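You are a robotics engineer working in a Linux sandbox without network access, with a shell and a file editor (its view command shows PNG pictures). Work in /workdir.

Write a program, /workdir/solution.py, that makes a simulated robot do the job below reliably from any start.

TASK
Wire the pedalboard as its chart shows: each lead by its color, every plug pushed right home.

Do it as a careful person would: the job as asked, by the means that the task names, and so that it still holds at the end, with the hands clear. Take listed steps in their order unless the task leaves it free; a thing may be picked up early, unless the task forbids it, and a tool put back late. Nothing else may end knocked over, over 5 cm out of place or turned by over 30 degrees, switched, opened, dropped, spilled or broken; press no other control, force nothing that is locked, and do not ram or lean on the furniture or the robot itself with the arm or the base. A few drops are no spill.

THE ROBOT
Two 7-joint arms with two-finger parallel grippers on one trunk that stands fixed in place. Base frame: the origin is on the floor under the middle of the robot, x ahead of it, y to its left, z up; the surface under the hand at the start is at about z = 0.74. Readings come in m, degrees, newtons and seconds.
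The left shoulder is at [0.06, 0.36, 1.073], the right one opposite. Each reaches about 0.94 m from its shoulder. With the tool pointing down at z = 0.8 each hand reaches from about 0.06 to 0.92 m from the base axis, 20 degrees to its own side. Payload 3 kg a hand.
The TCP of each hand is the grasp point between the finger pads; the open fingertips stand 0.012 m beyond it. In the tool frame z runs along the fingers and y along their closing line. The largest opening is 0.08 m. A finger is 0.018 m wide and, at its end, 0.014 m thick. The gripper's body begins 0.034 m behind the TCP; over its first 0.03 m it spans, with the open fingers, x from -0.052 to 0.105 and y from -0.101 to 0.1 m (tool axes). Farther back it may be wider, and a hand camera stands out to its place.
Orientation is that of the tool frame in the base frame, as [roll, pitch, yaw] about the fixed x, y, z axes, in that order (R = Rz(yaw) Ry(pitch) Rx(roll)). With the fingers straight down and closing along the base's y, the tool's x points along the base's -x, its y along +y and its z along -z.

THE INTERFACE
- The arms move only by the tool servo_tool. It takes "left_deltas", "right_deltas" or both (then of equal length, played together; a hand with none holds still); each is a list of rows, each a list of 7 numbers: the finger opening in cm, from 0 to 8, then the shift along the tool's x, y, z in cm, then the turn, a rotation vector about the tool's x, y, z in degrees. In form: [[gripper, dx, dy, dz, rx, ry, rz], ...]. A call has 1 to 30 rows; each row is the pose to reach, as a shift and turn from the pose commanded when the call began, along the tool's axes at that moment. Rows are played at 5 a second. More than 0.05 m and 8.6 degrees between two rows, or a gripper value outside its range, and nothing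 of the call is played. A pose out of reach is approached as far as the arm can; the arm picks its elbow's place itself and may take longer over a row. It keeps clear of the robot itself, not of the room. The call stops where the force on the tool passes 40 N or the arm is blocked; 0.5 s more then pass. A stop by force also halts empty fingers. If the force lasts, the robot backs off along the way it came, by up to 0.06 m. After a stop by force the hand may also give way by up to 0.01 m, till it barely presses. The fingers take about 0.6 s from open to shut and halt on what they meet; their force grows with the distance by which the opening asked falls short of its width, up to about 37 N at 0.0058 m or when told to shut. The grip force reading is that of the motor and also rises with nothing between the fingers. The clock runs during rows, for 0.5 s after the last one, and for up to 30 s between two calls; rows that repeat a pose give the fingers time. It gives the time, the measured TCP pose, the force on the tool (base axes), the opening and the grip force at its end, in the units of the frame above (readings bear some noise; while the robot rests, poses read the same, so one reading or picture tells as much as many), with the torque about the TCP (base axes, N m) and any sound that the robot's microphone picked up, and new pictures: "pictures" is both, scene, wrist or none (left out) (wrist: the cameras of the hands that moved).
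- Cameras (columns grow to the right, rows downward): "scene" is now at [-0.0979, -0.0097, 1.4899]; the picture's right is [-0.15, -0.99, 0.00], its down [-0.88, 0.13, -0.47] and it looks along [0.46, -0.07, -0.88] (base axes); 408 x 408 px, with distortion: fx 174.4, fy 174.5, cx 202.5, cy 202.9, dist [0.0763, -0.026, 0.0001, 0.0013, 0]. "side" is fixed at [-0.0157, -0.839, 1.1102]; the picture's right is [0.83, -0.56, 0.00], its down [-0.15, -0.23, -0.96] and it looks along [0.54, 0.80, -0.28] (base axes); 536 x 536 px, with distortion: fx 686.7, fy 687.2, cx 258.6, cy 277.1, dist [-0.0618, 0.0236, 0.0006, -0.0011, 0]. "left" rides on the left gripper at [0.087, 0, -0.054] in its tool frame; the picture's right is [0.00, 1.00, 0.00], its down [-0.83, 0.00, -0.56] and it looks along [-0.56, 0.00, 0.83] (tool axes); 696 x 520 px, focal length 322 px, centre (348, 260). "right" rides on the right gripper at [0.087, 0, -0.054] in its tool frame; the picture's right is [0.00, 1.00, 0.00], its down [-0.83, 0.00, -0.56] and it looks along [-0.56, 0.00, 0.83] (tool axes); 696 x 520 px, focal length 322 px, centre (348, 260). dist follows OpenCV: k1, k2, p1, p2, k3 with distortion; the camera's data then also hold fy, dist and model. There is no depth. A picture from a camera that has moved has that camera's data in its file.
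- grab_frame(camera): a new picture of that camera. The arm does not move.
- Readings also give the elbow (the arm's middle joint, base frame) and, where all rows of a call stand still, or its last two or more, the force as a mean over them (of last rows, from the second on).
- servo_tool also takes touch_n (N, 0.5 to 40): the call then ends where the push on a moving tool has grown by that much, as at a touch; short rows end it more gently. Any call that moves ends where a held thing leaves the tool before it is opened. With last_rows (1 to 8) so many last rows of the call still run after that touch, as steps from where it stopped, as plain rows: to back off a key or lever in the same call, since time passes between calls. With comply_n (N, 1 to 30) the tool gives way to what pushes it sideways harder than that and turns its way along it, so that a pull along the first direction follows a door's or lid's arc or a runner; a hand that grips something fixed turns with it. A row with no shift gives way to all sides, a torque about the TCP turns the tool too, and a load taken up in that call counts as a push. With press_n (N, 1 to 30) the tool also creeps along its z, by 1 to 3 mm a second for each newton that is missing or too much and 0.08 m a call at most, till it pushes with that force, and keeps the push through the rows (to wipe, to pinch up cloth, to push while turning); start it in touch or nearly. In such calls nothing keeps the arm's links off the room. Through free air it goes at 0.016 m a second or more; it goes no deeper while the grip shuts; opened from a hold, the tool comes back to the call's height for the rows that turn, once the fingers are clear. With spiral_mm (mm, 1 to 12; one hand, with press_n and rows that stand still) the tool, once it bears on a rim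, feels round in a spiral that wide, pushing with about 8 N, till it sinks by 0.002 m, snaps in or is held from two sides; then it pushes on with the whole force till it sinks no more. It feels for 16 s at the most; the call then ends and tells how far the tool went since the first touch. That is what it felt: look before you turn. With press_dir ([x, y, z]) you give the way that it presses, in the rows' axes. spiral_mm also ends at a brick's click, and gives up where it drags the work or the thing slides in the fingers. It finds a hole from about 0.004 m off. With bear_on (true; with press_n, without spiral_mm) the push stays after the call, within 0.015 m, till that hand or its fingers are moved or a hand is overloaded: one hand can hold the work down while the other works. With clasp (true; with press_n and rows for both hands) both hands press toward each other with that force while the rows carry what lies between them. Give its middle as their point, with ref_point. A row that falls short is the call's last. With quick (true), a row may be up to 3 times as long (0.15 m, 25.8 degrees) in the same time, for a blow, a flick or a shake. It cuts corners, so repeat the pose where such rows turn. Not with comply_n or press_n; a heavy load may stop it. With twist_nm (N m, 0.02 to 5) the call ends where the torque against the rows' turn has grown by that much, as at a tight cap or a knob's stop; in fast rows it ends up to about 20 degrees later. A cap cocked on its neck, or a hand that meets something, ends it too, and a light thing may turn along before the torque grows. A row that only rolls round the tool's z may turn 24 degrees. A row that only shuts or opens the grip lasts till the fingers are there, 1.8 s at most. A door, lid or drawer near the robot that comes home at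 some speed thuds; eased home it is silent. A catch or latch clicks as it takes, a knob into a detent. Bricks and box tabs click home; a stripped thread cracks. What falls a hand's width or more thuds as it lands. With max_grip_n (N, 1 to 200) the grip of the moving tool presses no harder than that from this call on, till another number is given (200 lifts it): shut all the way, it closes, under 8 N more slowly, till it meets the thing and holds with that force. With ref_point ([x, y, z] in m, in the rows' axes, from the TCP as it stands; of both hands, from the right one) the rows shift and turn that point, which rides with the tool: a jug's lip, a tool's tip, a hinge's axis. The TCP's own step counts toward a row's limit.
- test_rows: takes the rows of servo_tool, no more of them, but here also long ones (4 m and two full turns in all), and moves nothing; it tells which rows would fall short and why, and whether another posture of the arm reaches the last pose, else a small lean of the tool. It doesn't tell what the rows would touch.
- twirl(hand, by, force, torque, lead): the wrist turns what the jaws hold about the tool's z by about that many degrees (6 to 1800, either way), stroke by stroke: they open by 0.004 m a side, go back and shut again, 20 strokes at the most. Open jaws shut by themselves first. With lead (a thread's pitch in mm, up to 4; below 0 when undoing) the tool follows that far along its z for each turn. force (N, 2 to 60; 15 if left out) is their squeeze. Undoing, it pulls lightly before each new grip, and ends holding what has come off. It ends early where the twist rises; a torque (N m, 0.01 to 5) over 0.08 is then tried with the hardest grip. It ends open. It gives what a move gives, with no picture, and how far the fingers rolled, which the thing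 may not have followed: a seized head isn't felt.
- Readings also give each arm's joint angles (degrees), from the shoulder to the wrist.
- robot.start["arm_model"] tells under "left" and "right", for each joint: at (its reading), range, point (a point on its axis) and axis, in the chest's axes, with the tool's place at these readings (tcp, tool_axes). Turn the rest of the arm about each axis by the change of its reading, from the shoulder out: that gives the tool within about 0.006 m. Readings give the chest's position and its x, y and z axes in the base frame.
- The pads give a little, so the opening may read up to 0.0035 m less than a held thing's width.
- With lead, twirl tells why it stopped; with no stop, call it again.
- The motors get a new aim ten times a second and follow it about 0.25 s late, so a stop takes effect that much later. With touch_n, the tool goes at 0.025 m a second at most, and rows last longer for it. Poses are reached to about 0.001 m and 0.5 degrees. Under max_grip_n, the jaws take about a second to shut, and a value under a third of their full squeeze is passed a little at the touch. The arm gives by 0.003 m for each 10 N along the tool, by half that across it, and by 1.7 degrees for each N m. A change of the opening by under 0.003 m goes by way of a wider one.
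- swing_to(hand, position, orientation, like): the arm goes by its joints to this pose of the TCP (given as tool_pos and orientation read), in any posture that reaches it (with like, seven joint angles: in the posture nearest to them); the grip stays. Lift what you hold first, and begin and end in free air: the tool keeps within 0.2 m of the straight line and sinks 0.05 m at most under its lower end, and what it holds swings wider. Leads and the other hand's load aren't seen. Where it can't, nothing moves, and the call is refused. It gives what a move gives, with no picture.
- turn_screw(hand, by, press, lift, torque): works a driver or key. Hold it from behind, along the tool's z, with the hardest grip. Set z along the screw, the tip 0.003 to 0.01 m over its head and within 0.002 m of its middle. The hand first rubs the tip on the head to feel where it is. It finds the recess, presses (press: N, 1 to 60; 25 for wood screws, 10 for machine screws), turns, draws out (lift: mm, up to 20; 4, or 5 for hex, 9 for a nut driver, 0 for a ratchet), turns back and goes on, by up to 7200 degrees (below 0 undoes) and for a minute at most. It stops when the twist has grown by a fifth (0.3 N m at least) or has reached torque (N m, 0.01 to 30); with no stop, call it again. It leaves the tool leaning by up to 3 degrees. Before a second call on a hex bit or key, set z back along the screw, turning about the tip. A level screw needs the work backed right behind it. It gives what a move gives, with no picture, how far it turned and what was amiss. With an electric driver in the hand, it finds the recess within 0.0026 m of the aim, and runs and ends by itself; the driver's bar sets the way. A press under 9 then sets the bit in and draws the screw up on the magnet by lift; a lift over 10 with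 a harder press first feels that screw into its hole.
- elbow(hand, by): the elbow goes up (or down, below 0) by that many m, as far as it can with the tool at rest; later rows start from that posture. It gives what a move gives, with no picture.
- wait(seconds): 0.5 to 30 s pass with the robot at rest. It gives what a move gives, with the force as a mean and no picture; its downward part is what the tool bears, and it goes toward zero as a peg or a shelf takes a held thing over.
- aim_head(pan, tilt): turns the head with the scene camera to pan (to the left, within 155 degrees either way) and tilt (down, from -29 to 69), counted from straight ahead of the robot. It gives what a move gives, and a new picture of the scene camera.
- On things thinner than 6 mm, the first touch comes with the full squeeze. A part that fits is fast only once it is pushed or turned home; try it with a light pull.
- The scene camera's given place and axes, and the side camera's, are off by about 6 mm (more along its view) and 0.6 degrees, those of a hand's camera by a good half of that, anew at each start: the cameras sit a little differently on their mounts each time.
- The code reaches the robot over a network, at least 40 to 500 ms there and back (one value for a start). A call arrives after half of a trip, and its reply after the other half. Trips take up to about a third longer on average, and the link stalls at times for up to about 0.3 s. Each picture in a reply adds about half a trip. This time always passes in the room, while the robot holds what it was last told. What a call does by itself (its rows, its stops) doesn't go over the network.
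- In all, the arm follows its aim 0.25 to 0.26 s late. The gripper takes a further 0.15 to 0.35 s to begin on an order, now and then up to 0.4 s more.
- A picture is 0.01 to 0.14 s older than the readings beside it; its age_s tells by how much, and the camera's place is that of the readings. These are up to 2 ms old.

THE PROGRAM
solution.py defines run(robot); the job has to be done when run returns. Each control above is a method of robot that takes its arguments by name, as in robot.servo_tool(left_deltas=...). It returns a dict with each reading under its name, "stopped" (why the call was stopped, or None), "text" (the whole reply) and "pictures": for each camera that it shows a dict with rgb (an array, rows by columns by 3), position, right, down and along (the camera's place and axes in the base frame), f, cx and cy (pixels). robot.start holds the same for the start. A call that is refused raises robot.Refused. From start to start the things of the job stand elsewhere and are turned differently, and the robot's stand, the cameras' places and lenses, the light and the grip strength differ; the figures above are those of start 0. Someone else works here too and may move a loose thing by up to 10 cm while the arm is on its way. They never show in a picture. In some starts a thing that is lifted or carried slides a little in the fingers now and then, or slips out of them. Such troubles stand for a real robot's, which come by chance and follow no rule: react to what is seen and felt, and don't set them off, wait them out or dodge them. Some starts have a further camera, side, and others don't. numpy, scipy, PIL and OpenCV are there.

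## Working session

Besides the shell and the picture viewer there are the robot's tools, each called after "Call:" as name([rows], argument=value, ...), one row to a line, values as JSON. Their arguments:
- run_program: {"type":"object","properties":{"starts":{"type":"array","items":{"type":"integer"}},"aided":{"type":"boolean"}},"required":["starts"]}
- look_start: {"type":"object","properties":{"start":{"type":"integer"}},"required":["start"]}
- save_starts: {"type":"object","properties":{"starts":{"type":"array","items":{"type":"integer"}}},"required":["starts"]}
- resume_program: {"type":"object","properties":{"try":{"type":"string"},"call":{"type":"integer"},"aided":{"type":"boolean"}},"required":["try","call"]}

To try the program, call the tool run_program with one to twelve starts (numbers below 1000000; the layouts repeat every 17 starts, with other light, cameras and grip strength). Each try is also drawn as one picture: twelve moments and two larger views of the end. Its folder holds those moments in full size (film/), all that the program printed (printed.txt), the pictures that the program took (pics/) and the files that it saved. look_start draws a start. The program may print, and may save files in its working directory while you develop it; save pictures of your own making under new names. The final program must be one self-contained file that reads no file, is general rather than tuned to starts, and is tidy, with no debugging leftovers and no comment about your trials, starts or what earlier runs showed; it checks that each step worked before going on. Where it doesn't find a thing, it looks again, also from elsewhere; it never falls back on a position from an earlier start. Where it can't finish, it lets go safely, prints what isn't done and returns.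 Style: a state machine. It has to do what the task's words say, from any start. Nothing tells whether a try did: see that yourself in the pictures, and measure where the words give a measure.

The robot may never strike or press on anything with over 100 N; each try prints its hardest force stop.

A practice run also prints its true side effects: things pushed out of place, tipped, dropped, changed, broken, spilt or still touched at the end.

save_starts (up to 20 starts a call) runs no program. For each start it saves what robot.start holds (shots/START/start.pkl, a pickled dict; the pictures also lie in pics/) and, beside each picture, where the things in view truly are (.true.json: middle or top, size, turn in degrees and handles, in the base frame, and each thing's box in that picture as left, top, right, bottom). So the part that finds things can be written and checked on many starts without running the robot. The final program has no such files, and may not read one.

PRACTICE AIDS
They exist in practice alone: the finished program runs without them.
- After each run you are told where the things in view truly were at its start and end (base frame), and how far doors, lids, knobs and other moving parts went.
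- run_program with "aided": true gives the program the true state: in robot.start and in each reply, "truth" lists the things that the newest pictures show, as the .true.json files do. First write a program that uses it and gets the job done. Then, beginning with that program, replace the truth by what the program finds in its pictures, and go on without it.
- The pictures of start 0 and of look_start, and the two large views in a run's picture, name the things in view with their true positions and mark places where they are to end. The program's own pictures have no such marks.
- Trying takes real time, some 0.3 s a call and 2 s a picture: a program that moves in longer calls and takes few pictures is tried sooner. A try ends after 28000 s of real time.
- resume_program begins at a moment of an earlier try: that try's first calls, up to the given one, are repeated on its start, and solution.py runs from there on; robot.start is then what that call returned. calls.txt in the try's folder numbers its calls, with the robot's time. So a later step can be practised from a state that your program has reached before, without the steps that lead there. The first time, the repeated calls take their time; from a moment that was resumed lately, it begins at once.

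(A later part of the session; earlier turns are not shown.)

```bash
cd /workdir && cat src/p_plan.py src/o_ways.py
```

```text
# ---------------------------------------------------------------- choosing what to do next

SIDE = {"left": 1.0, "right": -1.0}
OTHER = {"left": "right", "right": "left"}
TRAVEL_Z = 0.89
CARRY_Z = TABLE_Z + CARRY_HEIGHT
HOVER_Z = 0.82


@dataclass
class Errand:
    """One plug on its way to a jack, or, if not `direct`, only to a better place on the table."""
    hand: str
    grasp: Grasp
    jack: int
    direct: bool
    lap: float = 0.0
    hold: np.ndarray = None
    origin: Pose = None
    misses: int = 0

    @property
    def plug(self):
        return self.grasp.plug


def top_view(grasp):
    """The pose that has the hand's camera right above the grasp."""
    return Pose(grasp.point + 0.07 * direction(grasp.pose.yaw), grasp.pose.yaw, -15.0).at_height(TRAVEL_Z)


def at_jack(board, jack, gap=0.0):
    return Pose(board.to_base([-0.012 - gap, JACK_Y[jack], 0.007]), board.yaw, TILTS[0])


class Planner:
    """Weighs the errands that the table allows. `failures` are the grasps that went wrong so far."""

    def __init__(self, table, wiring, chains, failures):
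        self.table, self.board, self.wiring, self.chains, self.failures = table, table.board, wiring, chains, failures
        for colour in wiring:
            table.find_plugs(colour, len(self.open_jacks(colour)))

    def open_jacks(self, colour):
        return [jack for jack in self.wiring[colour] if jack not in self.table.plugged]

    def other_jack(self, colour, jack):
        return sum(self.wiring[colour]) - jack

    def setbacks(self, colour):
        return sum(failure.plug.colour == colour for failure in self.failures)

    def ranked(self, grasps):
        """The best grasp of each kind and skew, those like earlier failures at a higher cost."""
        def cost(grasp):
            return grasp.cost + 3.0 * sum(np.linalg.norm(grasp.point - failure.point) < 0.01 and grasp.kind == failure.kind
                                          and abs(wrap(grasp.pose.yaw - failure.pose.yaw)) < 15 for failure in self.failures)
        best = {}
        for grasp in sorted((replace(grasp, cost=cost(grasp)) for grasp in grasps), key=lambda grasp: grasp.cost):
            best.setdefault((grasp.kind, grasp.skew), grasp)
        return list(best.values())

    def tail_of(self, plug):
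        others = [other for other in self.table.plugs[plug.colour] if not other.same_as(plug)]
        if others:
            return max(others, key=lambda other: np.linalg.norm(other.centre - plug.centre))
        return self.table.plug_at_end(plug.colour, self.table.cable_of(plug))

    def first_ways(self, plug, start, goal, jack):
        return first_ways(self.table, self.tail_of(plug), start, goal, (jack, self.other_jack(plug.colour, jack)))

    def lead_rank(self, colour):
        """Leads go first that lie near the board or on top, and whose loop will cover no other plug."""
        table, (first, second) = self.table, JACK_Y[self.wiring[colour]]
        own = table.plugs[colour]
        spots = [self.board.to_board(plug.centre) for plug in itertools.chain(*table.plugs.values()) if plug.colour != colour]
        covered = sum(x > -0.17 and (y - first) * (y - second) < 0.003 for x, y, _ in spots)
        crossed = table.at(table.obstacles(own[0]), table.cable_of(own[0]))[:, :2].max() > 0.7
        return 40 * min(0.2, *(-self.board.to_board(plug.centre)[0] for plug in own)) + 2.0 * covered + 1.0 * crossed

    def choices(self, colour):
        """The grasps for the next plug of this lead, each with its rank and its jack."""
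        table, board, jacks = self.table, self.board, self.open_jacks(colour)
        plugs, first = table.plugs[colour], self.other_jack(colour, jacks[0])
        if len(jacks) == 1 and not plugs:
            plugs = [table.plug_at_end(colour, table.cable_from(first))]
        lead_rank = self.lead_rank(colour) if len(jacks) == 2 and plugs else -3.0
        for plug in plugs:
            spot, yaw = board.to_board(plug.centre)[:2], wrap(plug.yaw - board.yaw)
            plug = replace(plug, yaw=board.yaw + (turn_left(spot, yaw, first, jacks[0]) if len(jacks) == 1 else yaw))
            options, cable = Grasps(plug, table), table.cable_of(plug)
            grasps = self.ranked(options.of_body() + options.of_cable(cable) + options.rakes(cable))
            for jack in jacks:
                rank = lead_rank
                if len(jacks) == 2:
                    rank += next(self.first_ways(plug, Pose(plug.centre, plug.yaw), at_jack(board, jack, 0.06), jack))[0]
                dev("  ", colour, jack, plug_text(board, plug), "%.1f" % rank, grasp_text(grasps[0]) if grasps else None)  #DEV
                yield from ((rank + 1.5 * self.setbacks(colour) + grasp.cost, grasp, jack) for grasp in grasps)

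    def errands(self, grasp, jack):
        """The errands of the hands that can do this grasp, each with what it adds to the rank."""
        laps = [0.0, -360.0 * np.sign(grasp.pose.yaw)] if abs(grasp.pose.yaw) > 150 else [0.0]
        for hand, lap in itertools.product(HANDS, laps):
            turned = grasp.turned(lap)
            strain = self.chains[hand].strain([turned.pose, top_view(turned)])
            if strain < 1.0:
                direct = grasp.kind == "body" and not lap and self.chains[hand].strain([at_jack(self.board, jack)]) < 1.0
                detour = grasp.kind == "body" and not direct
                yield 4.0 * detour + 0.5 * strain + 0.2 * (0.5 - SIDE[hand] * grasp.point[1]), Errand(hand, turned, jack, direct, lap)

    def next_errand(self):
        choices = [choice for colour in self.wiring if self.open_jacks(colour) for choice in self.choices(colour)]
        least, best = np.inf, None
        for rank, grasp, jack in sorted(choices, key=lambda choice: choice[0]):
            if rank + 0.4 > least:
                break
            for extra, errand in self.errands(grasp, jack):
                if rank + extra < least:
                    least, best = rank + extra, errand
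        return best

    def way(self, errand, start, goal, to_jack):
        """The poses through which the held plug goes from start to goal."""
        colour, board = errand.plug.colour, self.board
        first = self.other_jack(colour, errand.jack)
        if first in self.table.plugged:
            bend = final_bend(first, errand.jack) + start.yaw - errand.lap - board.yaw
            return u_turn(board, CABLE_LENGTH[colour], start, goal, bend)
        for _, vias in self.first_ways(errand.plug, start, goal, errand.jack) if to_jack else ():
            if self.chains[errand.hand].strain(vias) < 1.0:
                dev("   via", board.to_board(vias[1].position) * 1000 + [0, 0, 46], "tail", *first_ways.tail)  #DEV
                return [*(replace(via, tilt=start.tilt) for via in vias), goal]
        return [goal]

    def resting_place(self, errand, here):
        """A pose that lays the held plug on a clear spot from which it can go to its jack; None if there is none."""
        plug, board, ahead = errand.plug, self.board, errand.hold[0]
        first = self.other_jack(plug.colour, errand.jack)
        poses = grid(np.arange(-0.25, -0.085, 0.01), np.arange(-0.3, 0.301, 0.015), np.arange(-150.0, 151.0, 20.0)).reshape(-1, 3)
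        spots, yaws = poses[:, :2], poses[:, 2]
        fingers = spots - ahead * level(yaws)
        costs = (spot_costs(self.table, self.table.crowding(plug, 0.005), spots, yaws) + 0.012 * np.maximum(np.abs(yaws) - 70, 0)
                 + 6.0 * np.linalg.norm(fingers - board.to_board(here.position)[:2], axis=1)
                 + (0.005 + 0.2 * abs(ahead)) * np.abs(yaws + board.yaw + errand.lap - here.yaw))
        for grasp in [errand.grasp, *self.failures]:
            costs += 2.0 * ramp(np.linalg.norm(spots - board.to_board(grasp.plug.centre)[:2], axis=1), 0.03, 0.01)
        if first in self.table.plugged:
            length = CABLE_LENGTH[plug.colour] + plug.shape.cone + plug.shape.body / 2
            costs += 15.0 * np.linalg.norm(spots - root_at(first) - arc_end(length, final_bend(first, errand.jack) + yaws), axis=1)
            costs += 100.0 * (np.linalg.norm(fingers - root_at(first), axis=1) > 0.88 * (length - ahead))
        for index in np.argsort(costs)[:150:2]:
            again = Pose(board.to_base([*spots[index], 0.014 - JACK_HEIGHT]), board.yaw + yaws[index], TILTS[0])
            place = replace(again.at(board.to_base([*fingers[index], 0.0])), yaw=again.yaw + errand.lap, tilt=here.tilt)
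            place = place.at_height(errand.origin.position[2])
            if (clearance(board, self.table.plugged, place, 0.04) > 0.012 and self.chains[errand.hand].strain([place]) < 1.0
                    and any(chain.strain([again, at_jack(board, errand.jack)]) < 0.9 for chain in self.chains.values())):
                dev("   place", spots[index] * 1000, yaws[index], "%.1f" % costs[index])  #DEV
                return place
        return None


# ---------------------------------------------------------------- where to carry a plug

CARRY_HEIGHT = 0.095
STIFF_LENGTH = 0.06


def root_at(jack):
    """Where the cable leaves a plug in this jack, in the board's frame."""
    shape = JACKS[jack][2]
    return np.array([-shape.body - shape.cone, JACK_Y[jack]])


def final_bend(first, second):
    """By how much a cable turns on its way from one jack to the other."""
    return -180.0 if JACK_Y[second] > JACK_Y[first] else 180.0


def turn_left(spots, yaws, first, second):
    """The yaws, from the board's, of plugs whose cable comes from `first`, counted so that no loop is left at 0."""
    chord = wrap(bearing(spots - root_at(first)) - 180.0)
    return chord + wrap(yaws - 180.0 - chord) - final_bend(first, second)


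def arc_end(length, bends):
    """Where a cable that leaves the pedals squarely ends if it bends evenly."""
    bends = np.radians(bends)
    return -length * np.stack([np.sinc(bends / np.pi), bends / 2 * np.sinc(bends / 2 / np.pi) ** 2], -1)


def spot_costs(table, crowding, spots, yaws):
    """How hard plugs would be to pick up from these spots of the board's frame."""
    lack = spots[:, 0] + 0.07 + 0.045 * np.abs(np.sin(np.radians(yaws)))
    points = table.board.to_base(np.c_[spots, 0 * yaws])
    return table.at(crowding, points) + 5.0 * ramp(lack, -0.02, 0.06) + 20.0 * ramp(np.abs(spots[:, 1]), 0.3, 0.4)


def drag(tail, board, ways):
    """Follows a lead's other plug on its leash; `ways` hold x, y, height and yaw of the carried one.

    Gives the tail's tracks, its last yaws, and the least share of the leash that was drawn out.
    """
    leash = CABLE_LENGTH[tail.colour] + 2 * tail.shape.cone + tail.shape.body - STIFF_LENGTH
    spots = np.tile(board.to_board(tail.centre)[:2], (len(ways), 1))
    pointing = np.tile(level(tail.yaw - board.yaw), (len(ways), 1))
    tracks, drawn = [spots], np.ones(len(ways))
    for leg, share in itertools.product(range(ways.shape[1] - 1), np.linspace(0.125, 1.0, 8)):
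        hand = (1 - share) * ways[:, leg] + share * ways[:, leg + 1]
        away = spots - hand[:, :2] + STIFF_LENGTH * level(hand[:, 3])
        distance = np.linalg.norm(away, axis=1)
        pull = np.maximum(distance - 0.97 * np.sqrt(leash ** 2 - hand[:, 2] ** 2), 0.0)[:, None]
        spots, pointing = spots - pull * unit(away), unit(pointing + pull / 0.03 * unit(away))
        drawn = np.minimum(drawn, np.hypot(distance, hand[:, 2]) / leash)
        tracks.append(spots)
    return np.stack(tracks, 1), bearing(pointing), drawn


def first_ways(table, tail, start, goal, jacks):
    """Ways for a loose lead's first plug, with their costs, the best first; they differ in where they drag its tail.

    `jacks` are the jacks for this plug and for the tail.
    """
    board, length = table.board, CABLE_LENGTH[tail.colour]
    start, goal = (np.r_[board.to_board(pose.position)[:2], CARRY_HEIGHT, pose.yaw - board.yaw] for pose in (start, goal))
    heights = np.unique(np.maximum(np.array([0.0, 0.5, 0.7, 0.85]) * length, CARRY_HEIGHT))
    vias = grid([-0.12, -0.16, -0.2], np.arange(-0.28, 0.281, 0.04), heights, [(start[3] + goal[3]) / 2]).reshape(-1, 4)
    vias = vias[table.at(table.margin, board.to_base(vias[:, :3] * [1, 1, 0])) > 0.04]
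    home = goal + [0.045, 0.0, JACK_HEIGHT - CARRY_HEIGHT, 0.0]
    ways = np.stack(np.broadcast_arrays(start, start, np.vstack([(start + goal) / 2, vias]), goal, home), 1)
    ways[:, 1, 2] = np.maximum(0.6 * ways[:, 2, 2], CARRY_HEIGHT)
    tracks, yaws, drawn = drag(tail, board, ways)
    spots = tracks[:, -1]
    loops = table.at(np.max([0 * table.margin, *table.raised.values()], 0), board.to_base(np.dstack([tracks, 0 * tracks[..., :1]])))
    costs = (spot_costs(table, table.crowding(tail, 0.018), spots, yaws) + 4.0 * ramp(drawn, 0.75, 0.3) + 1.0 * loops.max(1)
             + 3.0 * ramp(np.abs(turn_left(spots, yaws, *jacks)), 140.0, 210.0)
             + 3.0 * ramp(np.abs(wrap(yaws - bearing(spots - root_at(jacks[0])))), 60.0, 130.0)
             + 2.5 * np.linalg.norm(np.diff(ways[..., :3], axis=1), axis=-1).sum(1))
    for index in np.argsort(costs)[:25]:
        first_ways.tail = spots[index] * 1000, round(yaws[index]), "%.2f" % drawn[index]  #DEV
        yield float(costs[index]), [Pose(board.to_base([x, y, height - JACK_HEIGHT]), board.yaw + yaw) for x, y, height, yaw in ways[index, 1:3]]


def u_turn(board, length, start, goal, bend):
    """A way along which a cable that is plugged in bends as an even arc. `bend` is its bend at the start."""
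    shares = np.linspace(0.0, 1.0, 9)
    arc = arc_end(length, bend + shares * (goal.yaw - start.yaw))
    bulges = (arc - arc[0] - np.outer(shares, arc[-1] - arc[0])) @ board.axes[:, :2].T
    return [Pose.of(start.values + share * (goal.values - start.values)).shifted(0.7 * bulge) for share, bulge in zip(shares, bulges)]
```

```bash
cd /workdir && cat src/a_head.py src/d_plugs.py
```

```text
"""Wire a pedalboard as its chart shows.

A state machine calibrates the hand cameras on the jacks, reads the chart, and then, plug by
plug, looks at the table, picks a plug up, measures how it sits in the fingers and pushes it
home. Lengths are in metres and angles in degrees.
"""
import collections
import functools
import itertools
from dataclasses import dataclass, replace

import cv2
import numpy as np
from scipy import ndimage
from scipy.optimize import least_squares
from scipy.spatial.transform import Rotation

HANDS = ("left", "right")
UP = np.array([0.0, 0.0, 1.0])
TABLE_Z = 0.74


# ---------------------------------------------------------------- the things of the job

@dataclass(frozen=True)
class PlugShape:
    """A plug along its axis: a black cone at the cable, a coloured body, a metal pin."""
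    body: float
    radius: float
    pin: float
    pin_radius: float
    cable_radius: float
    rounding: float
    cone: float = 0.0109
    cone_radius: float = 0.00403


AUDIO = PlugShape(0.034, 0.0067, 0.029, 0.0032, 0.00223, 0.00135)
DC = PlugShape(0.027, 0.00547, 0.009, 0.00275, 0.00162, 0.0007)
LEAD_SHAPE = {"orange": AUDIO, "blue": AUDIO, "green": AUDIO, "white": DC, "purple": DC, "red": DC}
CABLE_LENGTH = {"orange": 0.18, "blue": 0.31, "green": 0.18, "white": 0.30, "purple": 0.30, "red": 0.37}
HUE = {"red": 0.0, "orange": 24.0, "yellow": 47.0, "green": 125.0, "blue": 218.0, "purple": 272.0}

# The board's frame has its origin at the middle jack, x into the pedals and y to the left.
JACKS = (("fuzz in", 0.256, AUDIO), ("fuzz out", 0.194, AUDIO),
         ("tremolo in", 0.149, AUDIO), ("tremolo DC", 0.118, DC), ("tremolo out", 0.087, AUDIO),
         ("9 V", 0.038, DC), ("12 V", 0.0, DC), ("18 V", -0.038, DC),
         ("chorus in", -0.087, AUDIO), ("chorus DC", -0.118, DC), ("chorus out", -0.149, AUDIO),
         ("delay in", -0.194, AUDIO), ("delay DC", -0.225, DC), ("delay out", -0.256, AUDIO))
JACK_Y = np.array([jack[1] for jack in JACKS])
JACK_HEIGHT = 0.046
SINKS_IN = 0.0018
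PEDALS = (("red", 0.225), ("yellow", 0.118), ("blue", -0.118), ("green", -0.225))
PEDAL_TOP = 0.020
KNOB_TOP = 0.036


# ---------------------------------------------------------------- geometry

def turn(axis, angle):
    cos, sin = np.cos(np.radians(angle)), np.sin(np.radians(angle))
    return np.array({"x": [[1, 0, 0], [0, cos, -sin], [0, sin, cos]],
                     "y": [[cos, 0, sin], [0, 1, 0], [-sin, 0, cos]],
                     "z": [[cos, -sin, 0], [sin, cos, 0], [0, 0, 1]]}[axis])


def tool_axes(yaw, tilt=0.0, roll=0.0):
    """Fingers down, the camera looking towards `yaw`; tilt swings the fingers forward."""
    return turn("z", yaw) @ turn("x", roll) @ turn("y", -tilt) @ np.diag([-1.0, 1.0, -1.0])


def direction(yaw, pitch=0.0):
    yaw, pitch = np.radians(yaw), np.radians(pitch)
    return np.array([np.cos(yaw) * np.cos(pitch), np.sin(yaw) * np.cos(pitch), np.sin(pitch)])


def level(yaws):
    return np.stack([np.cos(np.radians(yaws)), np.sin(np.radians(yaws))], -1)


def bearing(vectors):
    return np.degrees(np.arctan2(vectors[..., 1], vectors[..., 0]))


def wrap(angle):
    return (angle + 180.0) % 360.0 - 180.0


def unit(vector):
    return vector / np.linalg.norm(vector, axis=-1, keepdims=True)


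def grid(*ranges):
    """All combinations of the given values, in the last axis."""
    return np.stack(np.meshgrid(*ranges, indexing="ij"), -1)


class Board:
    def __init__(self, x, y, z, yaw):
        self.origin = np.array([x, y, z], float)
        self.yaw = float(yaw)
        self.axes = turn("z", yaw)

    def to_base(self, points):
        return self.origin + np.asarray(points, float) @ self.axes.T

    def to_board(self, points):
        return (np.asarray(points, float) - self.origin) @ self.axes

    def jack(self, index):
        return self.origin + np.multiply.outer(JACK_Y[index], self.axes[:, 1])


# ---------------------------------------------------------------- cameras

class Camera:
    """A hand's camera: where it sits in the tool frame, and its colour cast."""

    def __init__(self, picture, tcp, axes):
        self.f = picture["f"]
        self.centre = np.array([picture["cx"], picture["cy"]]) - 0.5
        self.given_place = axes.T @ (np.array(picture["position"]) - tcp)
        given = np.column_stack([picture[key] for key in ("right", "down", "along")])
        self.given_axes = Rotation.from_matrix(axes.T @ given).as_matrix()
        self.white = np.full(3, 160.0, np.float32)
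        self.correct(np.zeros(6))

    def correct(self, error):
        self.error = np.array(error)
        self.place = self.given_place + error[:3]
        self.axes = Rotation.from_rotvec(error[3:]).as_matrix() @ self.given_axes


class View:
    """A picture of a hand's camera, with the tool's pose when it was taken."""

    def __init__(self, camera, rgb, tcp, axes, opening):
        self.camera, self.rgb, self.tcp, self.axes, self.opening = camera, rgb, tcp, axes, opening
        self.free = self.finger_mask()

    @property
    def eye(self):
        return self.tcp + self.axes @ self.camera.place

    @property
    def image(self):
        """Colours relative to that of the table."""
        return self.rgb.astype(np.float32) / self.camera.white

    def project(self, points):
        local = (np.asarray(points) - self.eye) @ (self.axes @ self.camera.axes)
        return self.camera.centre + self.camera.f * local[..., :2] / np.maximum(local[..., 2:], 1e-3)

    def ray(self, pixels):
        flat = (np.asarray(pixels, float) - self.camera.centre) / self.camera.f
        local = np.concatenate([flat, np.ones_like(flat[..., :1])], -1)
        return local @ (self.axes @ self.camera.axes).T

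    def finger_mask(self):
        """1 where the picture shows the room, 0 where the hand's own fingers may be."""
        mask = np.ones(self.rgb.shape[:2], np.uint8)
        margin = 0.0005 if self.camera.error.any() else 0.004
        for side in (-1, 1):
            def slab(inner, outer, z):
                ys = side * (self.opening / 2 + np.array([inner - margin, outer + margin]))
                return grid([-0.0095, 0.0095], ys, [z]).reshape(-1, 3)
            pad = [slab(0.0, 0.015, 0.012 + margin), slab(0.0, 0.015, -0.009 - margin)]
            shank = [slab(0.008, 0.016, -0.008), slab(0.008, 0.030, -0.026), slab(0.006, 0.030, -0.04)]
            for part in (pad, shank):
                pixels = self.project(self.tcp + np.vstack(part) @ self.axes.T)
                cv2.fillConvexPoly(mask, cv2.convexHull(np.round(pixels).astype(np.int32)), 0)
        return mask

    def sample(self, points, image=None):
        """Colours at a 2-D array of points, and which of these the picture shows."""
        pixels = self.project(points).astype(np.float32)
        return lookup(self.image if image is None else image, pixels), lookup(self.free, pixels) > 0


def lookup(image, pixels):
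    return cv2.remap(image, np.ascontiguousarray(pixels, np.float32), None, cv2.INTER_LINEAR)


def disc(size):
    return cv2.getStructuringElement(cv2.MORPH_ELLIPSE, (size, size))


def ramp(value, low, high):
    return np.clip((value - low) / (high - low), 0.0, 1.0)


def colour_share(image, colour):
    """How surely each pixel has this saturated colour, from 0 to 1."""
    hue, saturation, value = np.moveaxis(cv2.cvtColor(image, cv2.COLOR_RGB2HSV), -1, 0)
    width = 11.0 if colour in ("red", "orange", "yellow") else 26.0
    pale = 0.42 if colour == "orange" else 0.25
    off = np.abs(wrap(hue - HUE[colour]))
    return ramp(off, 1.3 * width, 0.8 * width) * ramp(saturation, pale, pale + 0.25) * ramp(value, 0.06, 0.14)


def set_white(view):
    """Takes the camera's white from the grey that fills most of a picture of the table."""
    pixels = view.rgb[view.free > 0][::7].astype(np.float32)
    pixels = pixels[pixels.min(1) > 0.8 * np.median(pixels.min(1))]
    cast = np.log(pixels[:, [0, 2]] / pixels[:, 1:2])
    counts, red, blue = np.histogram2d(*cast.T, bins=60, range=[[-0.3, 0.3], [-0.45, 0.3]])
    i, j = np.unravel_index(ndimage.gaussian_filter(counts, 1.5).argmax(), counts.shape)
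    near = np.hypot(cast[:, 0] - red[i], cast[:, 1] - blue[j]) < 0.05
    view.camera.white = np.median(pixels[near], 0).astype(np.float32)


# ---------------------------------------------------------------- finding plugs

@dataclass(frozen=True, eq=False)
class Plug:
    """The middle of a plug's body and the way that its pin points."""
    colour: str
    centre: np.ndarray
    yaw: float
    pitch: float = 0.0
    score: float = 0.0

    @property
    def shape(self):
        return LEAD_SHAPE[self.colour]

    @property
    def axis(self):
        return direction(self.yaw, self.pitch)

    def along(self, distance):
        return self.centre + np.multiply.outer(distance, self.axis)

    @property
    def tip(self):
        return self.along(self.shape.body / 2 + self.shape.pin)

    @property
    def root(self):
        return self.along(-self.shape.body / 2 - self.shape.cone)

    def same_as(self, other):
        return (self.colour == other.colour and np.linalg.norm(self.centre - other.centre) < 0.025
                and abs(wrap(self.yaw - other.yaw)) < 60)


class Shades:
    """A picture's pixels sorted into the leads' colours, black and bare table."""

    def __init__(self, view, board, plugged):
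        self.view, self.board, self.plugged = view, board, plugged
        self.image = cv2.GaussianBlur(view.image, (0, 0), 0.6)
        light = self.image.mean(-1)
        self.chroma = np.ptp(self.image, axis=-1) / np.maximum(self.image.max(-1), 0.2)
        self.contrast = light / self.table_light(light)
        self.black = ramp(self.image.max(-1), 0.42, 0.24) * ramp(np.ptp(self.image, axis=-1), 0.17, 0.09)
        self.shares, self.cables = {}, {}

    def table_light(self, light):
        """How bright the bare table is, or would be, at each pixel."""
        coarse = light[3::6, 3::6]
        grey = ((self.chroma < 0.14) & (light > 0.35) & (self.view.free > 0))[3::6, 3::6].astype(np.float32)
        size = 2 * int(np.clip(1.6 / (self.view.eye[2] - TABLE_Z), 5, 14)) + 1
        filled = (cv2.GaussianBlur(coarse * grey, (0, 0), size / 3) + 1e-3) / (cv2.GaussianBlur(grey, (0, 0), size / 3) + 1e-3)
        return cv2.resize(ndimage.percentile_filter(np.where(grey > 0, coarse, filled), 72, size), light.shape[::-1])

    def share(self, colour):
        if colour not in self.shares:
            white = ramp(self.contrast, 1.01, 1.11) * ramp(self.chroma, 0.25, 0.15)
            self.shares[colour] = white if colour == "white" else colour_share(self.image, colour)
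        return self.shares[colour]

    def cable(self, colour):
        """How surely each pixel shows a cable of this colour. A white one shows as a thin light line."""
        if colour not in self.cables:
            share = ramp(self.share(colour), 0.3, 0.8)
            if colour == "white":
                size = 2 * int(np.clip(1.3 / (self.view.eye[2] - TABLE_Z), 3, 12)) + 1
                line = cv2.morphologyEx(self.contrast, cv2.MORPH_TOPHAT, disc(size))
                share = ramp(line, 0.08, 0.18) * ramp(self.chroma, 0.25, 0.15) * ramp(self.contrast, 0.8, 0.98)
            self.cables[colour] = (share * self.view.free).astype(np.float32)
        return self.cables[colour]

    def plug_scores(self, colour, centres, axes):
        """How well the picture shows a plug at each of these poses, from 0 to 1."""
        shape, view = LEAD_SHAPE[colour], self.view
        across = unit(np.cross(axes, centres - view.eye))

        def mean(image, alongs, sides):
            a, b = grid(alongs, sides).reshape(-1, 2).T[:, None, :, None]
            pixels = view.project(centres[:, None] + a * axes[:, None] + b * across[:, None])
            return lookup(image * view.free, pixels).mean(1)

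        share, half, radius = self.share(colour), shape.body / 2, shape.radius
        length = np.linspace(-0.8, 0.8, 6) * half
        body = mean(share, length, np.array([-0.65, 0.0, 0.65]) * radius)
        beside = mean(share, length, np.array([-1.5, 1.5]) * radius)
        ahead = mean(share, [half + 0.005], np.array([-0.8, 0.8]) * radius)
        cone = mean(self.black, -half - np.array([0.0035, 0.0055, 0.0075]), np.array([-0.4, 0.4]) * shape.cone_radius)
        cable = mean(share, -half - shape.cone - np.array([0.003, 0.006, 0.009]), [0.0])
        return np.clip(body - 0.5 * beside - 0.15 * ahead, 0, 1) * (0.3 + 0.55 * cone + 0.15 * cable)

    def outline_scores(self, colour, centres, axes):
        """How sharply the outlines of body and cone at each of these poses show, from -1 to 1."""
        shape, view = LEAD_SHAPE[colour], self.view
        sight = unit(centres - view.eye)
        across = unit(np.cross(axes, sight))
        ahead = np.cross(sight, across)
        lean = (axes * sight).sum(-1, keepdims=True)
        half, radius = shape.body / 2, shape.radius
        # Each entry: the place along the axis, sideways, and ahead as the camera sees it; the outward way.
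        flanks = [(along * half, side * radius, 0.0, side, 0.0) for along in np.linspace(-0.8, 0.8, 7) for side in (-1, 1)]
        front = [(half, radius * np.sin(a), radius * np.cos(a), 0.5 * np.sin(a), np.cos(a)) for a in (-0.9, -0.7, 0.7, 0.9)]
        back = [(-half, radius * np.sin(a), -radius * np.cos(a), 0.5 * np.sin(a), -np.cos(a)) for a in (-1.0, 1.0)]
        cone = [(-half - along * shape.cone, side * ((1 - along) * shape.cone_radius + along * shape.cable_radius), 0.0, side, 0.0)
                for along in (0.45, 0.65, 0.85) for side in (-1, 1)]
        ends = [(-half - shape.cone, 0.0, -shape.cable_radius, 0.0, -1.0), (-half, 0.0, shape.cone_radius, 0.0, 1.0)]

        def contrast(image, entries, ahead_sign=None):
            along, side, bulge, out_side, out_ahead = np.array(entries).T[:, None, :, None]
            bulge = bulge * (np.abs(lean) if ahead_sign is None else lean * ahead_sign)[:, None]
            points = centres[:, None] + along * axes[:, None] + side * across[:, None] + bulge * ahead[:, None]
            outward = out_side * across[:, None] + out_ahead * ahead[:, None]
            total = 0.0
            for step in (0.0005, 0.0012, 0.002):
                inner, outer = view.project(points - step * outward), view.project(points + step * outward)
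                shown = lookup(view.free, inner) * lookup(view.free, outer)
                total = total + (lookup(image, inner) - lookup(image, outer)) * shown
            return total.mean(1) / 3

        share = self.share(colour)
        return (0.4 * contrast(share, flanks) + 0.15 * contrast(share, front + back) + 0.25 * contrast(self.black, cone)
                + 0.1 * contrast(self.black, ends[:1], -1) + 0.1 * contrast(self.black, ends[1:], 1))

    def best_plug(self, colour, centre, shifts, yaws):
        """The best of the poses around `centre` on a level grid."""
        poses = grid(shifts, shifts, [0.0], yaws).reshape(-1, 4)
        centres = centre + poses[:, :3]
        scores = self.plug_scores(colour, centres, direction(poses[:, 3], 0 * poses[:, 3]).T)
        best = scores.argmax()
        return Plug(colour, centres[best], wrap(poses[best, 3]), 0.0, float(scores[best]))

    def chequer(self):
        """Points a millimetre apart on the table before the board, and their pixels."""
        points = self.board.to_base(grid(np.arange(-0.42, 0.0, 0.001), np.arange(-0.52, 0.52, 0.001), [0.006 - JACK_HEIGHT])[:, :, 0])
        return points, self.view.project(points).astype(np.float32)

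    def plugs(self, colour):
        """The plugs of this colour that lie before the board."""
        shape = LEAD_SHAPE[colour]
        points, pixels = self.chequer
        share = lookup(self.share(colour) * self.beside_board, pixels)
        spot = disc(int(1500 * shape.radius) | 1).astype(np.float32)
        thick = cv2.filter2D(share, -1, spot / spot.sum())
        labels, _ = ndimage.label(thick > 0.72)
        found = []
        for index, box in enumerate(ndimage.find_objects(labels), 1):
            spots = points[box][labels[box] == index]
            if 8 < len(spots) < 1500:
                rough = self.best_plug(colour, spots.mean(0), np.arange(-0.009, 0.0091, 0.003), np.arange(0.0, 360.0, 10.0))
                found.append(self.best_plug(colour, rough.centre, np.arange(-0.003, 0.0031, 0.00075),
                                            rough.yaw + np.arange(-9.0, 9.1, 1.5)))
        return [plug for plug in found if plug.score > 0.45]

    def beside_board(self):
        """0 where the picture shows the fingers, the pedals or a plug in its jack, else 1."""
        board, plugged, mask = self.board, self.plugged, self.view.free.copy()
        boxes = [grid([-0.004, 0.13], [-0.28, 0.28], [-0.022, PEDAL_TOP])]
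        boxes += [grid([-JACKS[index][2].body - 0.002, 0.0], JACK_Y[index] + [-0.008, 0.008], [-0.007, 0.007]) for index in plugged]
        for corners in boxes:
            pixels = np.clip(self.view.project(board.to_base(corners.reshape(-1, 3))), -1e5, 1e5)
            cv2.fillConvexPoly(mask, cv2.convexHull(pixels.astype(np.int32)), 0)
        return mask


def merge_plugs(plugs):
    """Keeps the clearest of the sightings that are of one and the same plug."""
    kept = []
    for plug in sorted(plugs, key=lambda plug: -plug.score):
        if not any(plug.same_as(other) for other in kept):
            kept.append(plug)
    return kept


def triangulate(plug, pictures, spread):
    """The pose near `plug` that fits all these pictures best; `spread` is how far it may lie."""
    start = np.r_[plug.centre, plug.yaw, plug.pitch]
    steps = grid(*[[0.0, -1.0, 1.0]] * 5).reshape(-1, 5)
    best = np.zeros(5)
    for size in (0.6, 0.6, 0.4, 0.4, 0.25, 0.25, 0.15, 0.15, 0.08):
        trials = best + size * steps
        poses = start + trials * spread
        axes = direction(poses[:, 3], poses[:, 4]).T
        scores = np.mean([shades.outline_scores(plug.colour, poses[:, :3], axes) for shades in pictures], 0)
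        lowest = poses[:, 2] - np.abs(axes[:, 2]) * plug.shape.body / 2 - plug.shape.radius
        best = trials[(scores - 0.004 * (trials ** 2).sum(1) - 20 * np.maximum(TABLE_Z - lowest, 0)).argmax()]
    pose = start + best * spread
    score = max(shades.plug_scores(plug.colour, pose[None, :3], direction(*pose[3:])[None])[0] for shades in pictures)
    return Plug(plug.colour, pose[:3], pose[3], pose[4], float(score))


def stands_out(views, board, jack):
    """How far the plug in this jack stands out of it, told by the ends of its black cone; None if it doesn't show."""
    shape, normal = JACKS[jack][2], board.axes[:, 0]
    outs = np.arange(-0.003, shape.pin + 0.003, 0.00025)
    gaps = np.array([0.0006, 0.0012, 0.0018, 0.0024])[:, None, None]
    rear = board.jack(jack) - np.outer(shape.body - SINKS_IN + outs, normal)
    for view in sorted(views, key=lambda view: np.linalg.norm(view.eye - rear[0])):
        facing = unit((view.eye - rear[0]) - (view.eye - rear[0]) @ normal * normal)
        light, steps = np.sqrt(view.image.max(-1)), []
        for edge, sense in ((rear + shape.cone_radius * facing, 1), (rear - shape.cone * normal + shape.cable_radius * facing, -1)):
            (bright, shown), (dark, also) = (view.sample(edge + side * gaps * normal, light) for side in (sense, -sense))
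            steps.append(((bright - dark) * shown * also).mean(0))
        best = np.sum(steps, 0).argmax()
        if min(step[best] for step in steps) > 0.06:
            return float(outs[best])
    return None
```

```bash
cd /workdir && cat src/e_held.py src/f_table.py src/m_arms.py
```

```text
# ---------------------------------------------------------------- the plug in the fingers

GAMMA = 2.2
HOLD_SPREAD = np.array([0.002, 0.0005, 0.0015, 3.0])
WIDER = np.array([0.0, 0.0008, 0.0])


def hold_frame(holds):
    """The centre and axis, in the tool frame, of plugs held as (ahead, aside, deep, pitch)."""
    ahead, aside, deep, pitch = np.moveaxis(np.asarray(holds), -1, 0)
    pitch = np.radians(pitch)
    return np.stack([-ahead, aside, deep], -1), np.stack([-np.cos(pitch), 0 * pitch, -np.sin(pitch)], -1)


def hold_pixels(view, holds, marks):
    """Pixels of marks on held plugs: (along the axis, radius, angle from the side that faces the camera)."""
    centre, axis = hold_frame(holds)
    across = unit(np.cross(axis, centre - view.camera.place))
    facing = np.cross(axis, across)
    along, radius, angle = np.array(marks).T[..., None]
    spokes = np.cos(np.radians(angle)) * facing[..., None, :] + np.sin(np.radians(angle)) * across[..., None, :]
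    return view.project(view.tcp + (centre[..., None, :] + along * axis[..., None, :] + radius * spokes) @ view.axes.T)


def plug_edges(shape):
    """Marks on a held plug's edges, and for each whether the lead's colour lies inside or outside it."""
    half = shape.body / 2
    edges = [(-half, shape.cone_radius, angle, -1) for angle in np.linspace(-85, 85, 11)]
    edges += [(-half - shape.cone, shape.cable_radius, angle, 1) for angle in np.linspace(-70, 70, 7)]
    for side in (-1, 1):
        edges += [(half - shape.rounding, shape.radius, side * angle, 1) for angle in (32, 42, 52, 62, 72)]
        edges += [(1.2 * shape.rounding - half, shape.radius, side * angle, 1) for angle in (85, 95, 105, 115)]
        edges += [(-half - share * shape.cone, (1 - share) * shape.cone_radius + share * (shape.cable_radius + 0.00075), side * 92, 0)
                  for share in (0.45, 0.6, 0.75, 0.9)]
    return np.array(edges)[:, :3], np.array(edges)[:, 3]


def rough_hold(view, colour, expected):
    """The hold, on a coarse grid, whose edges part the lead's colour from the rest best."""
    marks, inside = plug_edges(LEAD_SHAPE[colour])
    share = cv2.GaussianBlur(near_share(view.image, colour), (0, 0), 1.2)
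    holds = grid(np.arange(-0.016, 0.0201, 0.001), [0.0], np.arange(-0.008, 0.0171, 0.001),
                 expected[3] + np.arange(-30.0, 31.0, 3.0)).reshape(-1, 4)
    inner, outer = (lookup(share, hold_pixels(view, holds, marks[inside != 0] + side * WIDER)) for side in (-1, 1))
    scores = ((inner - outer) * inside[inside != 0]).mean(1)
    return holds[(scores - 0.006 * np.linalg.norm((holds - expected) / HOLD_SPREAD, axis=1)).argmax()]


def measure_hold(view, colour, expected):
    """How the plug sits in the fingers, and the share of its edges that show where they then should."""
    marks, _ = plug_edges(LEAD_SHAPE[colour])
    light = view.image ** GAMMA
    hold = rough_hold(view, colour, expected)
    for reach in (3.0, 2.0, 1.5, 1.5):
        pixels = hold_pixels(view, hold, marks)
        normals = unit(hold_pixels(view, hold, marks + WIDER) - pixels)
        offsets = np.arange(-reach, reach + 0.01, 0.1)
        outer, inner = (lookup(light, pixels[:, None] + (offsets + gap)[:, None] * normals[:, None]) for gap in (0.8, -0.8))
        peak = np.linalg.norm(outer - inner, axis=-1).argmax(1)
        step = np.linalg.norm(outer ** (1 / GAMMA) - inner ** (1 / GAMMA), axis=-1)[np.arange(len(peak)), peak]
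        weights = ramp(step, 0.03, 0.15) * (peak > 0) * (peak < len(offsets) - 1)
        edges = pixels + offsets[peak, None] * normals

        def misses(x):
            off = ((hold_pixels(view, expected + x * HOLD_SPREAD, marks) - edges) * normals).sum(1)
            return np.r_[weights * off / 0.3, x]

        fit = least_squares(misses, (hold - expected) / HOLD_SPREAD, loss="soft_l1")
        hold = expected + fit.x * HOLD_SPREAD
    return hold, float((np.abs(fit.fun[:-4]) < 2.5 * weights).mean())


def near_share(image, colour):
    """Like colour_share, but also for white where it stands against the dark pads."""
    if colour == "white":
        return ramp(image.min(-1), 0.2, 0.45) * ramp(np.ptp(image, axis=-1), 0.3, 0.2)
    return colour_share(image, colour)


def over_pads(view, but=None):
    """How much of either dark finger pad is hidden by cables, other than that of the colour `but`."""
    outline = np.r_[grid(np.linspace(-0.001, 0.009, 12), [-0.0075])[:, 0], grid([0.009], np.linspace(-0.007, 0.003, 12))[:, 0]]
    hidden = []
    for side in (-1, 1):
        points = [[(x, side * (view.opening / 2 + y), z) for x, z in outline] for y in np.linspace(0.003, 0.006, 4)]
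        image = lookup(view.image, view.project(view.tcp + np.array(points) @ view.axes.T))
        shares = [ramp(image.min(-1), 0.38, 0.5) if colour == "white" else colour_share(image, colour)
                  for colour in LEAD_SHAPE if colour != but]
        hidden.append(float(np.maximum.reduce(shares).mean()))
    return max(hidden)


# ---------------------------------------------------------------- what lies on the table

CELL = 0.001
MAP_X, MAP_Y = np.arange(-0.38, 0.0, CELL), np.arange(-0.48, 0.48, CELL)
TRACE_STEP = 0.005
RAISED_REACH = {1: 0.115, 2: 0.165}


class Table:
    """The loose plugs before the board, and maps of the cables, drawn in the board's frame."""

    def __init__(self, pictures):
        self.pictures = pictures
        self.board, self.plugged = pictures[0].board, pictures[0].plugged
        self.points = self.board.to_base(grid(MAP_X, MAP_Y, [0.003 - JACK_HEIGHT])[:, :, 0])
        self.pixels = [shades.view.project(self.points) for shades in pictures]
        self.nearest = np.argmin([np.linalg.norm((self.points - shades.view.eye)[..., :2], axis=-1) - lookup(shades.view.free, pixels)
                                  for shades, pixels in zip(pictures, self.pixels)], 0)
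        self.lying = {colour: self.mosaic([shades.cable(colour) * shades.beside_board for shades in pictures]) for colour in LEAD_SHAPE}
        self.raised = self.raised_cables()
        self.plugs = {}

    def mosaic(self, images):
        return np.choose(self.nearest, [lookup(image.astype(np.float32), pixels) for image, pixels in zip(images, self.pixels)])

    def cells(self, points):
        return (self.board.to_board(points)[..., 1::-1] - [MAP_Y[0], MAP_X[0]]) / CELL

    def at(self, chart, points):
        """The values of a map at these points."""
        cells = self.cells(points)
        return lookup(chart, cells.reshape(-1, cells.shape[-2], 2)).reshape(cells.shape[:-1] + chart.shape[2:])

    def raised_cables(self):
        """For each lead that is plugged in, where all pictures allow its cable to stand above the table."""
        ends = collections.Counter(self.plugged.values())
        raised = {colour: np.zeros_like(self.lying[colour]) for colour in ends}
        absent = {colour: [(1 - cv2.dilate(shades.cable(colour) * shades.beside_board, disc(3))) * shades.view.free
                           for shades in self.pictures] for colour in ends}
        rows = MAP_X > -RAISED_REACH[2]
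        for height in np.arange(0.008, 0.045, 0.004) if ends else ():
            pixels = [shades.view.project(self.points[rows] + height * UP) for shades in self.pictures]
            shown = np.max([lookup(shades.view.free, where) for shades, where in zip(self.pictures, pixels)], 0)
            for colour, count in ends.items():
                there = shown * (1 - np.max([lookup(image, where) for image, where in zip(absent[colour], pixels)], 0))
                raised[colour][rows] = np.maximum(raised[colour][rows], there * (MAP_X[rows, None] > -RAISED_REACH[count]))
        return raised

    def margin(self):
        """How far each spot lies within the grey table top; below 0 outside it."""
        bare = self.mosaic([(shades.chroma < 0.16) * (shades.image.mean(-1) > 0.45) * shades.view.free for shades in self.pictures])
        bare = cv2.morphologyEx((bare > 0.5).astype(np.uint8), cv2.MORPH_OPEN, disc(7))
        bare[np.ix_(MAP_X > -0.17, np.abs(MAP_Y) < 0.27)] = 1
        labels, _ = ndimage.label(cv2.morphologyEx(bare, cv2.MORPH_CLOSE, np.ones((41, 41))))
        top = ndimage.binary_fill_holes(labels == labels[-1, len(MAP_Y) // 2]).astype(np.uint8)
        return CELL * (cv2.distanceTransform(top, cv2.DIST_L2, 3) - cv2.distanceTransform(1 - top, cv2.DIST_L2, 3))

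    def find_plugs(self, colour, count):
        """Notes the clearest plugs of this colour on the table, `count` at the most."""
        found = merge_plugs([plug for shades in self.pictures for plug in shades.plugs(colour)]) if count else []
        self.plugs[colour] = [plug for plug in found if self.at(self.margin, plug.centre[None])[0] > -0.025][:count]

    def trace(self, colour, start, yaw, length):
        """Follows a cable from `start`, in steps of TRACE_STEP, for as long as it shows."""
        ridge = cv2.GaussianBlur(self.lying[colour], (0, 0), 1.2)
        bends = np.arange(-40.0, 40.1, 4.0)
        points, unseen = [np.array([start[0], start[1], TABLE_Z + 0.003])], 0
        while len(points) * TRACE_STEP < length and unseen < 6:
            ways = direction(yaw + bends, 0 * bends).T
            ahead = points[-1] + np.array([0.8, 1.3, 1.8])[:, None] * TRACE_STEP * ways[:, None]
            scores = self.at(ridge, ahead).mean(1) - 0.002 * np.abs(bends)
            unseen = 0 if scores.max() > 0.25 else unseen + 1
            yaw += 0.0 if unseen else bends[scores.argmax()]
            points.append(points[-1] + TRACE_STEP * direction(yaw))
        return np.array(points[:len(points) - unseen])

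    def cable_of(self, plug):
        return self.trace(plug.colour, plug.root, plug.yaw + 180.0, CABLE_LENGTH[plug.colour])

    def plug_at_end(self, colour, cable):
        """A stand-in, with no score, for a plug that doesn't show: it lies where its cable ends."""
        shape = LEAD_SHAPE[colour]
        yaw = bearing(cable[-1] - cable[-4]) if len(cable) > 3 else 0.0
        return Plug(colour, cable[-1] + (shape.cone + shape.body / 2) * direction(yaw), yaw)

    def cable_from(self, jack):
        """The cable that leaves the plug in this jack."""
        colour, shape = self.plugged[jack], JACKS[jack][2]
        root = self.board.to_base([-shape.body - shape.cone, JACK_Y[jack], 0.0])
        eye = min((shades.view.eye for shades in self.pictures), key=lambda eye: np.linalg.norm(eye - root))
        start = eye + (root - eye) * (eye[2] - TABLE_Z) / (eye[2] - root[2])
        return self.trace(colour, start, self.board.yaw + 180.0, 1.1 * CABLE_LENGTH[colour])

    def stroke(self, chart, start, end, radius, value):
        cv2.line(chart, *(tuple(map(int, np.round(self.cells(point)))) for point in (start, end)), value, int(round(2 * radius / CELL)))

    def obstacles(self, plug):
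        """A map of what may be in the way of this plug, in three layers: other plugs, lying cables, raised cables."""
        solid = np.zeros_like(self.lying[plug.colour])
        for other in itertools.chain(*self.plugs.values()):
            if not other.same_as(plug):
                shape = other.shape
                self.stroke(solid, *other.along(np.array([-1, 1]) * (shape.body / 2 - 0.003)), shape.radius, 1.0)
                self.stroke(solid, other.root, other.along(shape.body / 2 + shape.pin - 0.002), shape.pin_radius, 1.0)
        white = self.lying["white"].copy()
        self.stroke(white, plug.along(plug.shape.body / 2), plug.tip, plug.shape.pin_radius + 0.002, 0.0)
        lying, raised = (np.max([0 * solid, *(chart for colour, chart in charts.items() if colour != plug.colour)], 0)
                         for charts in ({**self.lying, "white": white}, self.raised))
        return np.dstack([solid, lying, raised])

    @functools.lru_cache(maxsize=1)
    def crowding(self, plug, doubt):
        """A map of how hard it would be to pick this plug up if it came to lie within about `doubt` of each spot."""
        obstacles = cv2.dilate((cv2.blur(self.obstacles(plug), (3, 3)) > 0.5).astype(np.uint8), disc(41))
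        cost = obstacles @ np.float32([5.0, 1.5, 5.0]) + 12.0 * ramp(self.margin, 0.03, 0.0)
        return cv2.GaussianBlur(cost.astype(np.float32), (0, 0), doubt / CELL)

# ---------------------------------------------------------------- moving the arms

@dataclass(frozen=True)
class Pose:
    """A pose of the tool. The yaw is not wrapped, so it tells which way the wrist has turned."""
    position: np.ndarray
    yaw: float
    tilt: float = 0.0
    roll: float = 0.0

    @property
    def axes(self):
        return tool_axes(self.yaw, self.tilt, self.roll)

    @property
    def values(self):
        return np.r_[self.position, self.yaw, self.tilt, self.roll]

    @staticmethod
    def of(values):
        return Pose(np.array(values[:3]), *values[3:])

    def at(self, position):
        return Pose(np.array(position, float), self.yaw, self.tilt, self.roll)

    def shifted(self, shift):
        return self.at(self.position + shift)

    def at_height(self, z):
        return self.at([self.position[0], self.position[1], z])


class Chain:
    """An arm's joints: which posture, with the elbow on top, puts the tool at a pose."""

    def __init__(self, model, chest, chest_axes):
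        self.zero = np.radians(model["at"])
        self.limits = np.radians(np.array(model["range"]) + [6.0, -6.0])
        self.points = chest + np.array(model["point"]) @ chest_axes
        self.axes = unit(np.array(model["axis"]) @ chest_axes)
        self.tcp = chest + np.array(model["tcp"]) @ chest_axes
        self.tool = Rotation.from_matrix((np.array(model["tool_axes"]) @ chest_axes).T).as_matrix()

    def frame(self, joints):
        position, axes = self.tcp, self.tool
        turns = Rotation.from_rotvec(self.axes * (joints - self.zero)[:, None]).as_matrix()
        for point, rotation in zip(self.points[::-1], turns[::-1]):
            position, axes = point + rotation @ (position - point), rotation @ axes
        return position, axes

    def posture(self, pose):
        """The joint angles for this pose, or None if it is out of reach."""
        out = pose.position - self.points[0]
        sense = np.sign(self.axes[0, 2])
        guess = np.radians([sense * bearing(out), 25.0, 0.0, 115.0, 0.0, 30.0, sense * (bearing(out) - pose.yaw)])
        low, high = self.limits.T
        if np.linalg.norm(out) > 0.93 or np.abs(np.clip(guess, low, high) - guess).max() > 0.9:
            return None
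        axes = pose.axes

        def misses(joints):
            position, reached = self.frame(joints)
            return np.r_[100 * (position - pose.position), 20 * (reached - axes).ravel(), 0.3 * joints[2], 0.15 * joints[4]]

        for roll in (0.0, 0.8, -0.8):
            start = np.clip(guess + [0, 0, 0, 0, roll, 0, -roll], low + 0.01, high - 0.01)
            fit = least_squares(misses, start, bounds=(low, high), max_nfev=40, xtol=1e-4, ftol=1e-4)
            if np.linalg.norm(fit.fun[:12]) < 0.2:
                return np.degrees(fit.x)
        return None

    def strain(self, poses):
        """How awkward the worst of these poses is for the arm: about 1 at the most, or infinite."""
        worst = 0.0
        for pose in poses:
            joints = self.posture(pose)
            if joints is None:
                return np.inf
            worst = max(worst, abs(joints[2]) / 45.0, (75.0 - joints[3]) / 45.0, (joints[3] - 135.0) / 28.0, (12.0 - joints[5]) / 50.0)
        return worst


class Arms:
    """Moves the hands to poses in the base frame and keeps the latest readings."""

    def __init__(self, robot):
        self.robot = robot
        self.reading = robot.start
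        self.heard = ""
        self.aim = {hand: self.pose(hand, 0.0) for hand in HANDS}
        self.opening = {hand: min(self.width(hand), 0.08) for hand in HANDS}
        self.cameras = {hand: Camera(robot.start["pictures"][hand], *self.frame(hand)) for hand in HANDS}
        chest = np.array(robot.start["chest position"]), np.array(robot.start["chest axes"])
        self.chains = {hand: Chain(robot.start["arm_model"][hand], *chest) for hand in HANDS}

    def frame(self, hand):
        axes = Rotation.from_euler("xyz", self.reading[hand + "_orientation"], degrees=True).as_matrix()
        return np.array(self.reading[hand + "_tool_pos"], float), axes

    def pose(self, hand, near_yaw=None):
        position, axes = self.frame(hand)
        near_yaw = self.aim[hand].yaw if near_yaw is None else near_yaw
        yaw, roll, pitch = Rotation.from_matrix(axes @ tool_axes(0.0).T).as_euler("ZXY", degrees=True)
        return Pose(position, near_yaw + wrap(yaw - near_yaw), -pitch, roll)

    def width(self, hand):
        return self.reading[hand + "_grip_width"]

    def force(self, hand):
        return np.array(self.reading.get(hand + "_mean force", self.reading[hand + "_wrist_force"]), float)

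    def view(self, hand):
        """The picture of this hand's camera from the last move, or else a new one."""
        picture = self.reading["pictures"].get(hand) or self.robot.grab_frame(camera=hand)["pictures"][hand]
        return View(self.cameras[hand], np.asarray(picture["rgb"]), *self.frame(hand), self.width(hand))

    def rows(self, hand, poses):
        aim = self.aim[hand]
        axes = aim.axes
        return [[100 * self.opening[hand], *map(float, 100 * axes.T @ (pose.position - aim.position)),
                 *map(float, Rotation.from_matrix(axes.T @ pose.axes).as_rotvec(degrees=True))] for pose in poses]

    def path(self, start, goals, step, swing):
        """Poses in short steps through the goals."""
        poses = []
        for goal in goals:
            change = goal.values - start.values
            count = int(max(1, np.ceil(np.linalg.norm(change[:3]) / step), np.ceil(np.linalg.norm(change[3:]) / swing)))
            poses += [Pose.of(start.values + change * k / count) for k in range(1, count + 1)]
            start = goal
        return poses

    def swing(self, hand, goal):
        """Goes through free air to the goal, ending with the elbow on top."""
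        like = self.chains[hand].posture(goal)
        if like is None:
            return False
        orientation = Rotation.from_matrix(goal.axes).as_euler("xyz", degrees=True)
        try:
            self.reading = self.robot.swing_to(hand=hand, position=goal.position.tolist(),
                                               orientation=orientation.tolist(), like=like.tolist())
        except self.robot.Refused as refusal:  #DEV
            dev("   !! swing refused", hand, refusal)  #DEV
            return self.move(hand, goal)  #DEV
        except self.robot.Refused:
            return self.move(hand, goal)
        return self.note_aim(hand, [goal])

    def move(self, hand, *goals, opening=None, **options):
        if opening is not None:
            self.opening[hand] = opening
        return self.move_both({hand: goals or [self.aim[hand]]}, **options)

    def move_both(self, goals, step=0.04, swing=8.0, rest=0, look=False, **options):
        """Plays the hands' paths together. True if nothing stopped them and they arrived."""
        paths = {hand: self.path(self.aim[hand], way, step, swing) for hand, way in goals.items()}
        count = max(map(len, paths.values())) + max(rest, 2 * look)
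        paths = {hand: path + path[-1:] * (count - len(path)) for hand, path in paths.items()}
        self.heard = ""
        for first in range(0, count, 30):
            parts = {hand: path[first:first + 30] for hand, path in paths.items()}
            rows = {hand + "_deltas": self.rows(hand, part) for hand, part in parts.items()}
            pictures = "wrist" if look and first + 30 >= count else "none"
            self.reading = self.robot.servo_tool(pictures=pictures, **rows, **options)
            self.heard += str(self.reading.get("heard", ""))
            arrived = [self.note_aim(hand, part) for hand, part in parts.items()]
            if not all(arrived):
                return False
        return True

    def settle(self, hand, goal, tolerance, **options):
        """Moves to the goal and corrects by the readings till the tool is there."""
        arrived = self.move(hand, goal, rest=1, **options)
        for _ in range(3):
            miss = goal.values - self.pose(hand).values
            if not arrived or (np.linalg.norm(miss[:3]) < tolerance and np.abs(miss[3:]).max() < 0.5):
                break
            arrived = self.move(hand, Pose.of(self.aim[hand].values + miss), rest=1, **options)
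        return arrived

    def relax(self, hand):
        """Gives way until the tool presses on nothing."""
        for _ in range(4):
            if np.linalg.norm(self.force(hand)) < 3.0:
                break
            self.move(hand, self.aim[hand].shifted(0.00035 * self.force(hand)), rest=1)
        self.aim[hand] = self.pose(hand)

    def note_aim(self, hand, poses):
        """Follows the pose that the robot was last told to reach. False if it did not get there."""
        goal = poses[-1]
        if self.reading["stopped"]:
            position = self.frame(hand)[0]
            self.aim[hand] = self.pose(hand, min(poses, key=lambda p: np.linalg.norm(p.position - position)).yaw)
            return False
        pose = self.pose(hand, goal.yaw)
        miss = pose.values - goal.values
        load = np.linalg.norm(self.force(hand))
        if np.linalg.norm(miss[:3]) > 0.006 + 0.0005 * load or np.abs(miss[3:]).max() > 3.0:
            self.aim[hand] = pose
            return False
        self.aim[hand] = Pose.of(goal.values + (0.3 * miss if load < 2.0 else 0.0))
        return True
```

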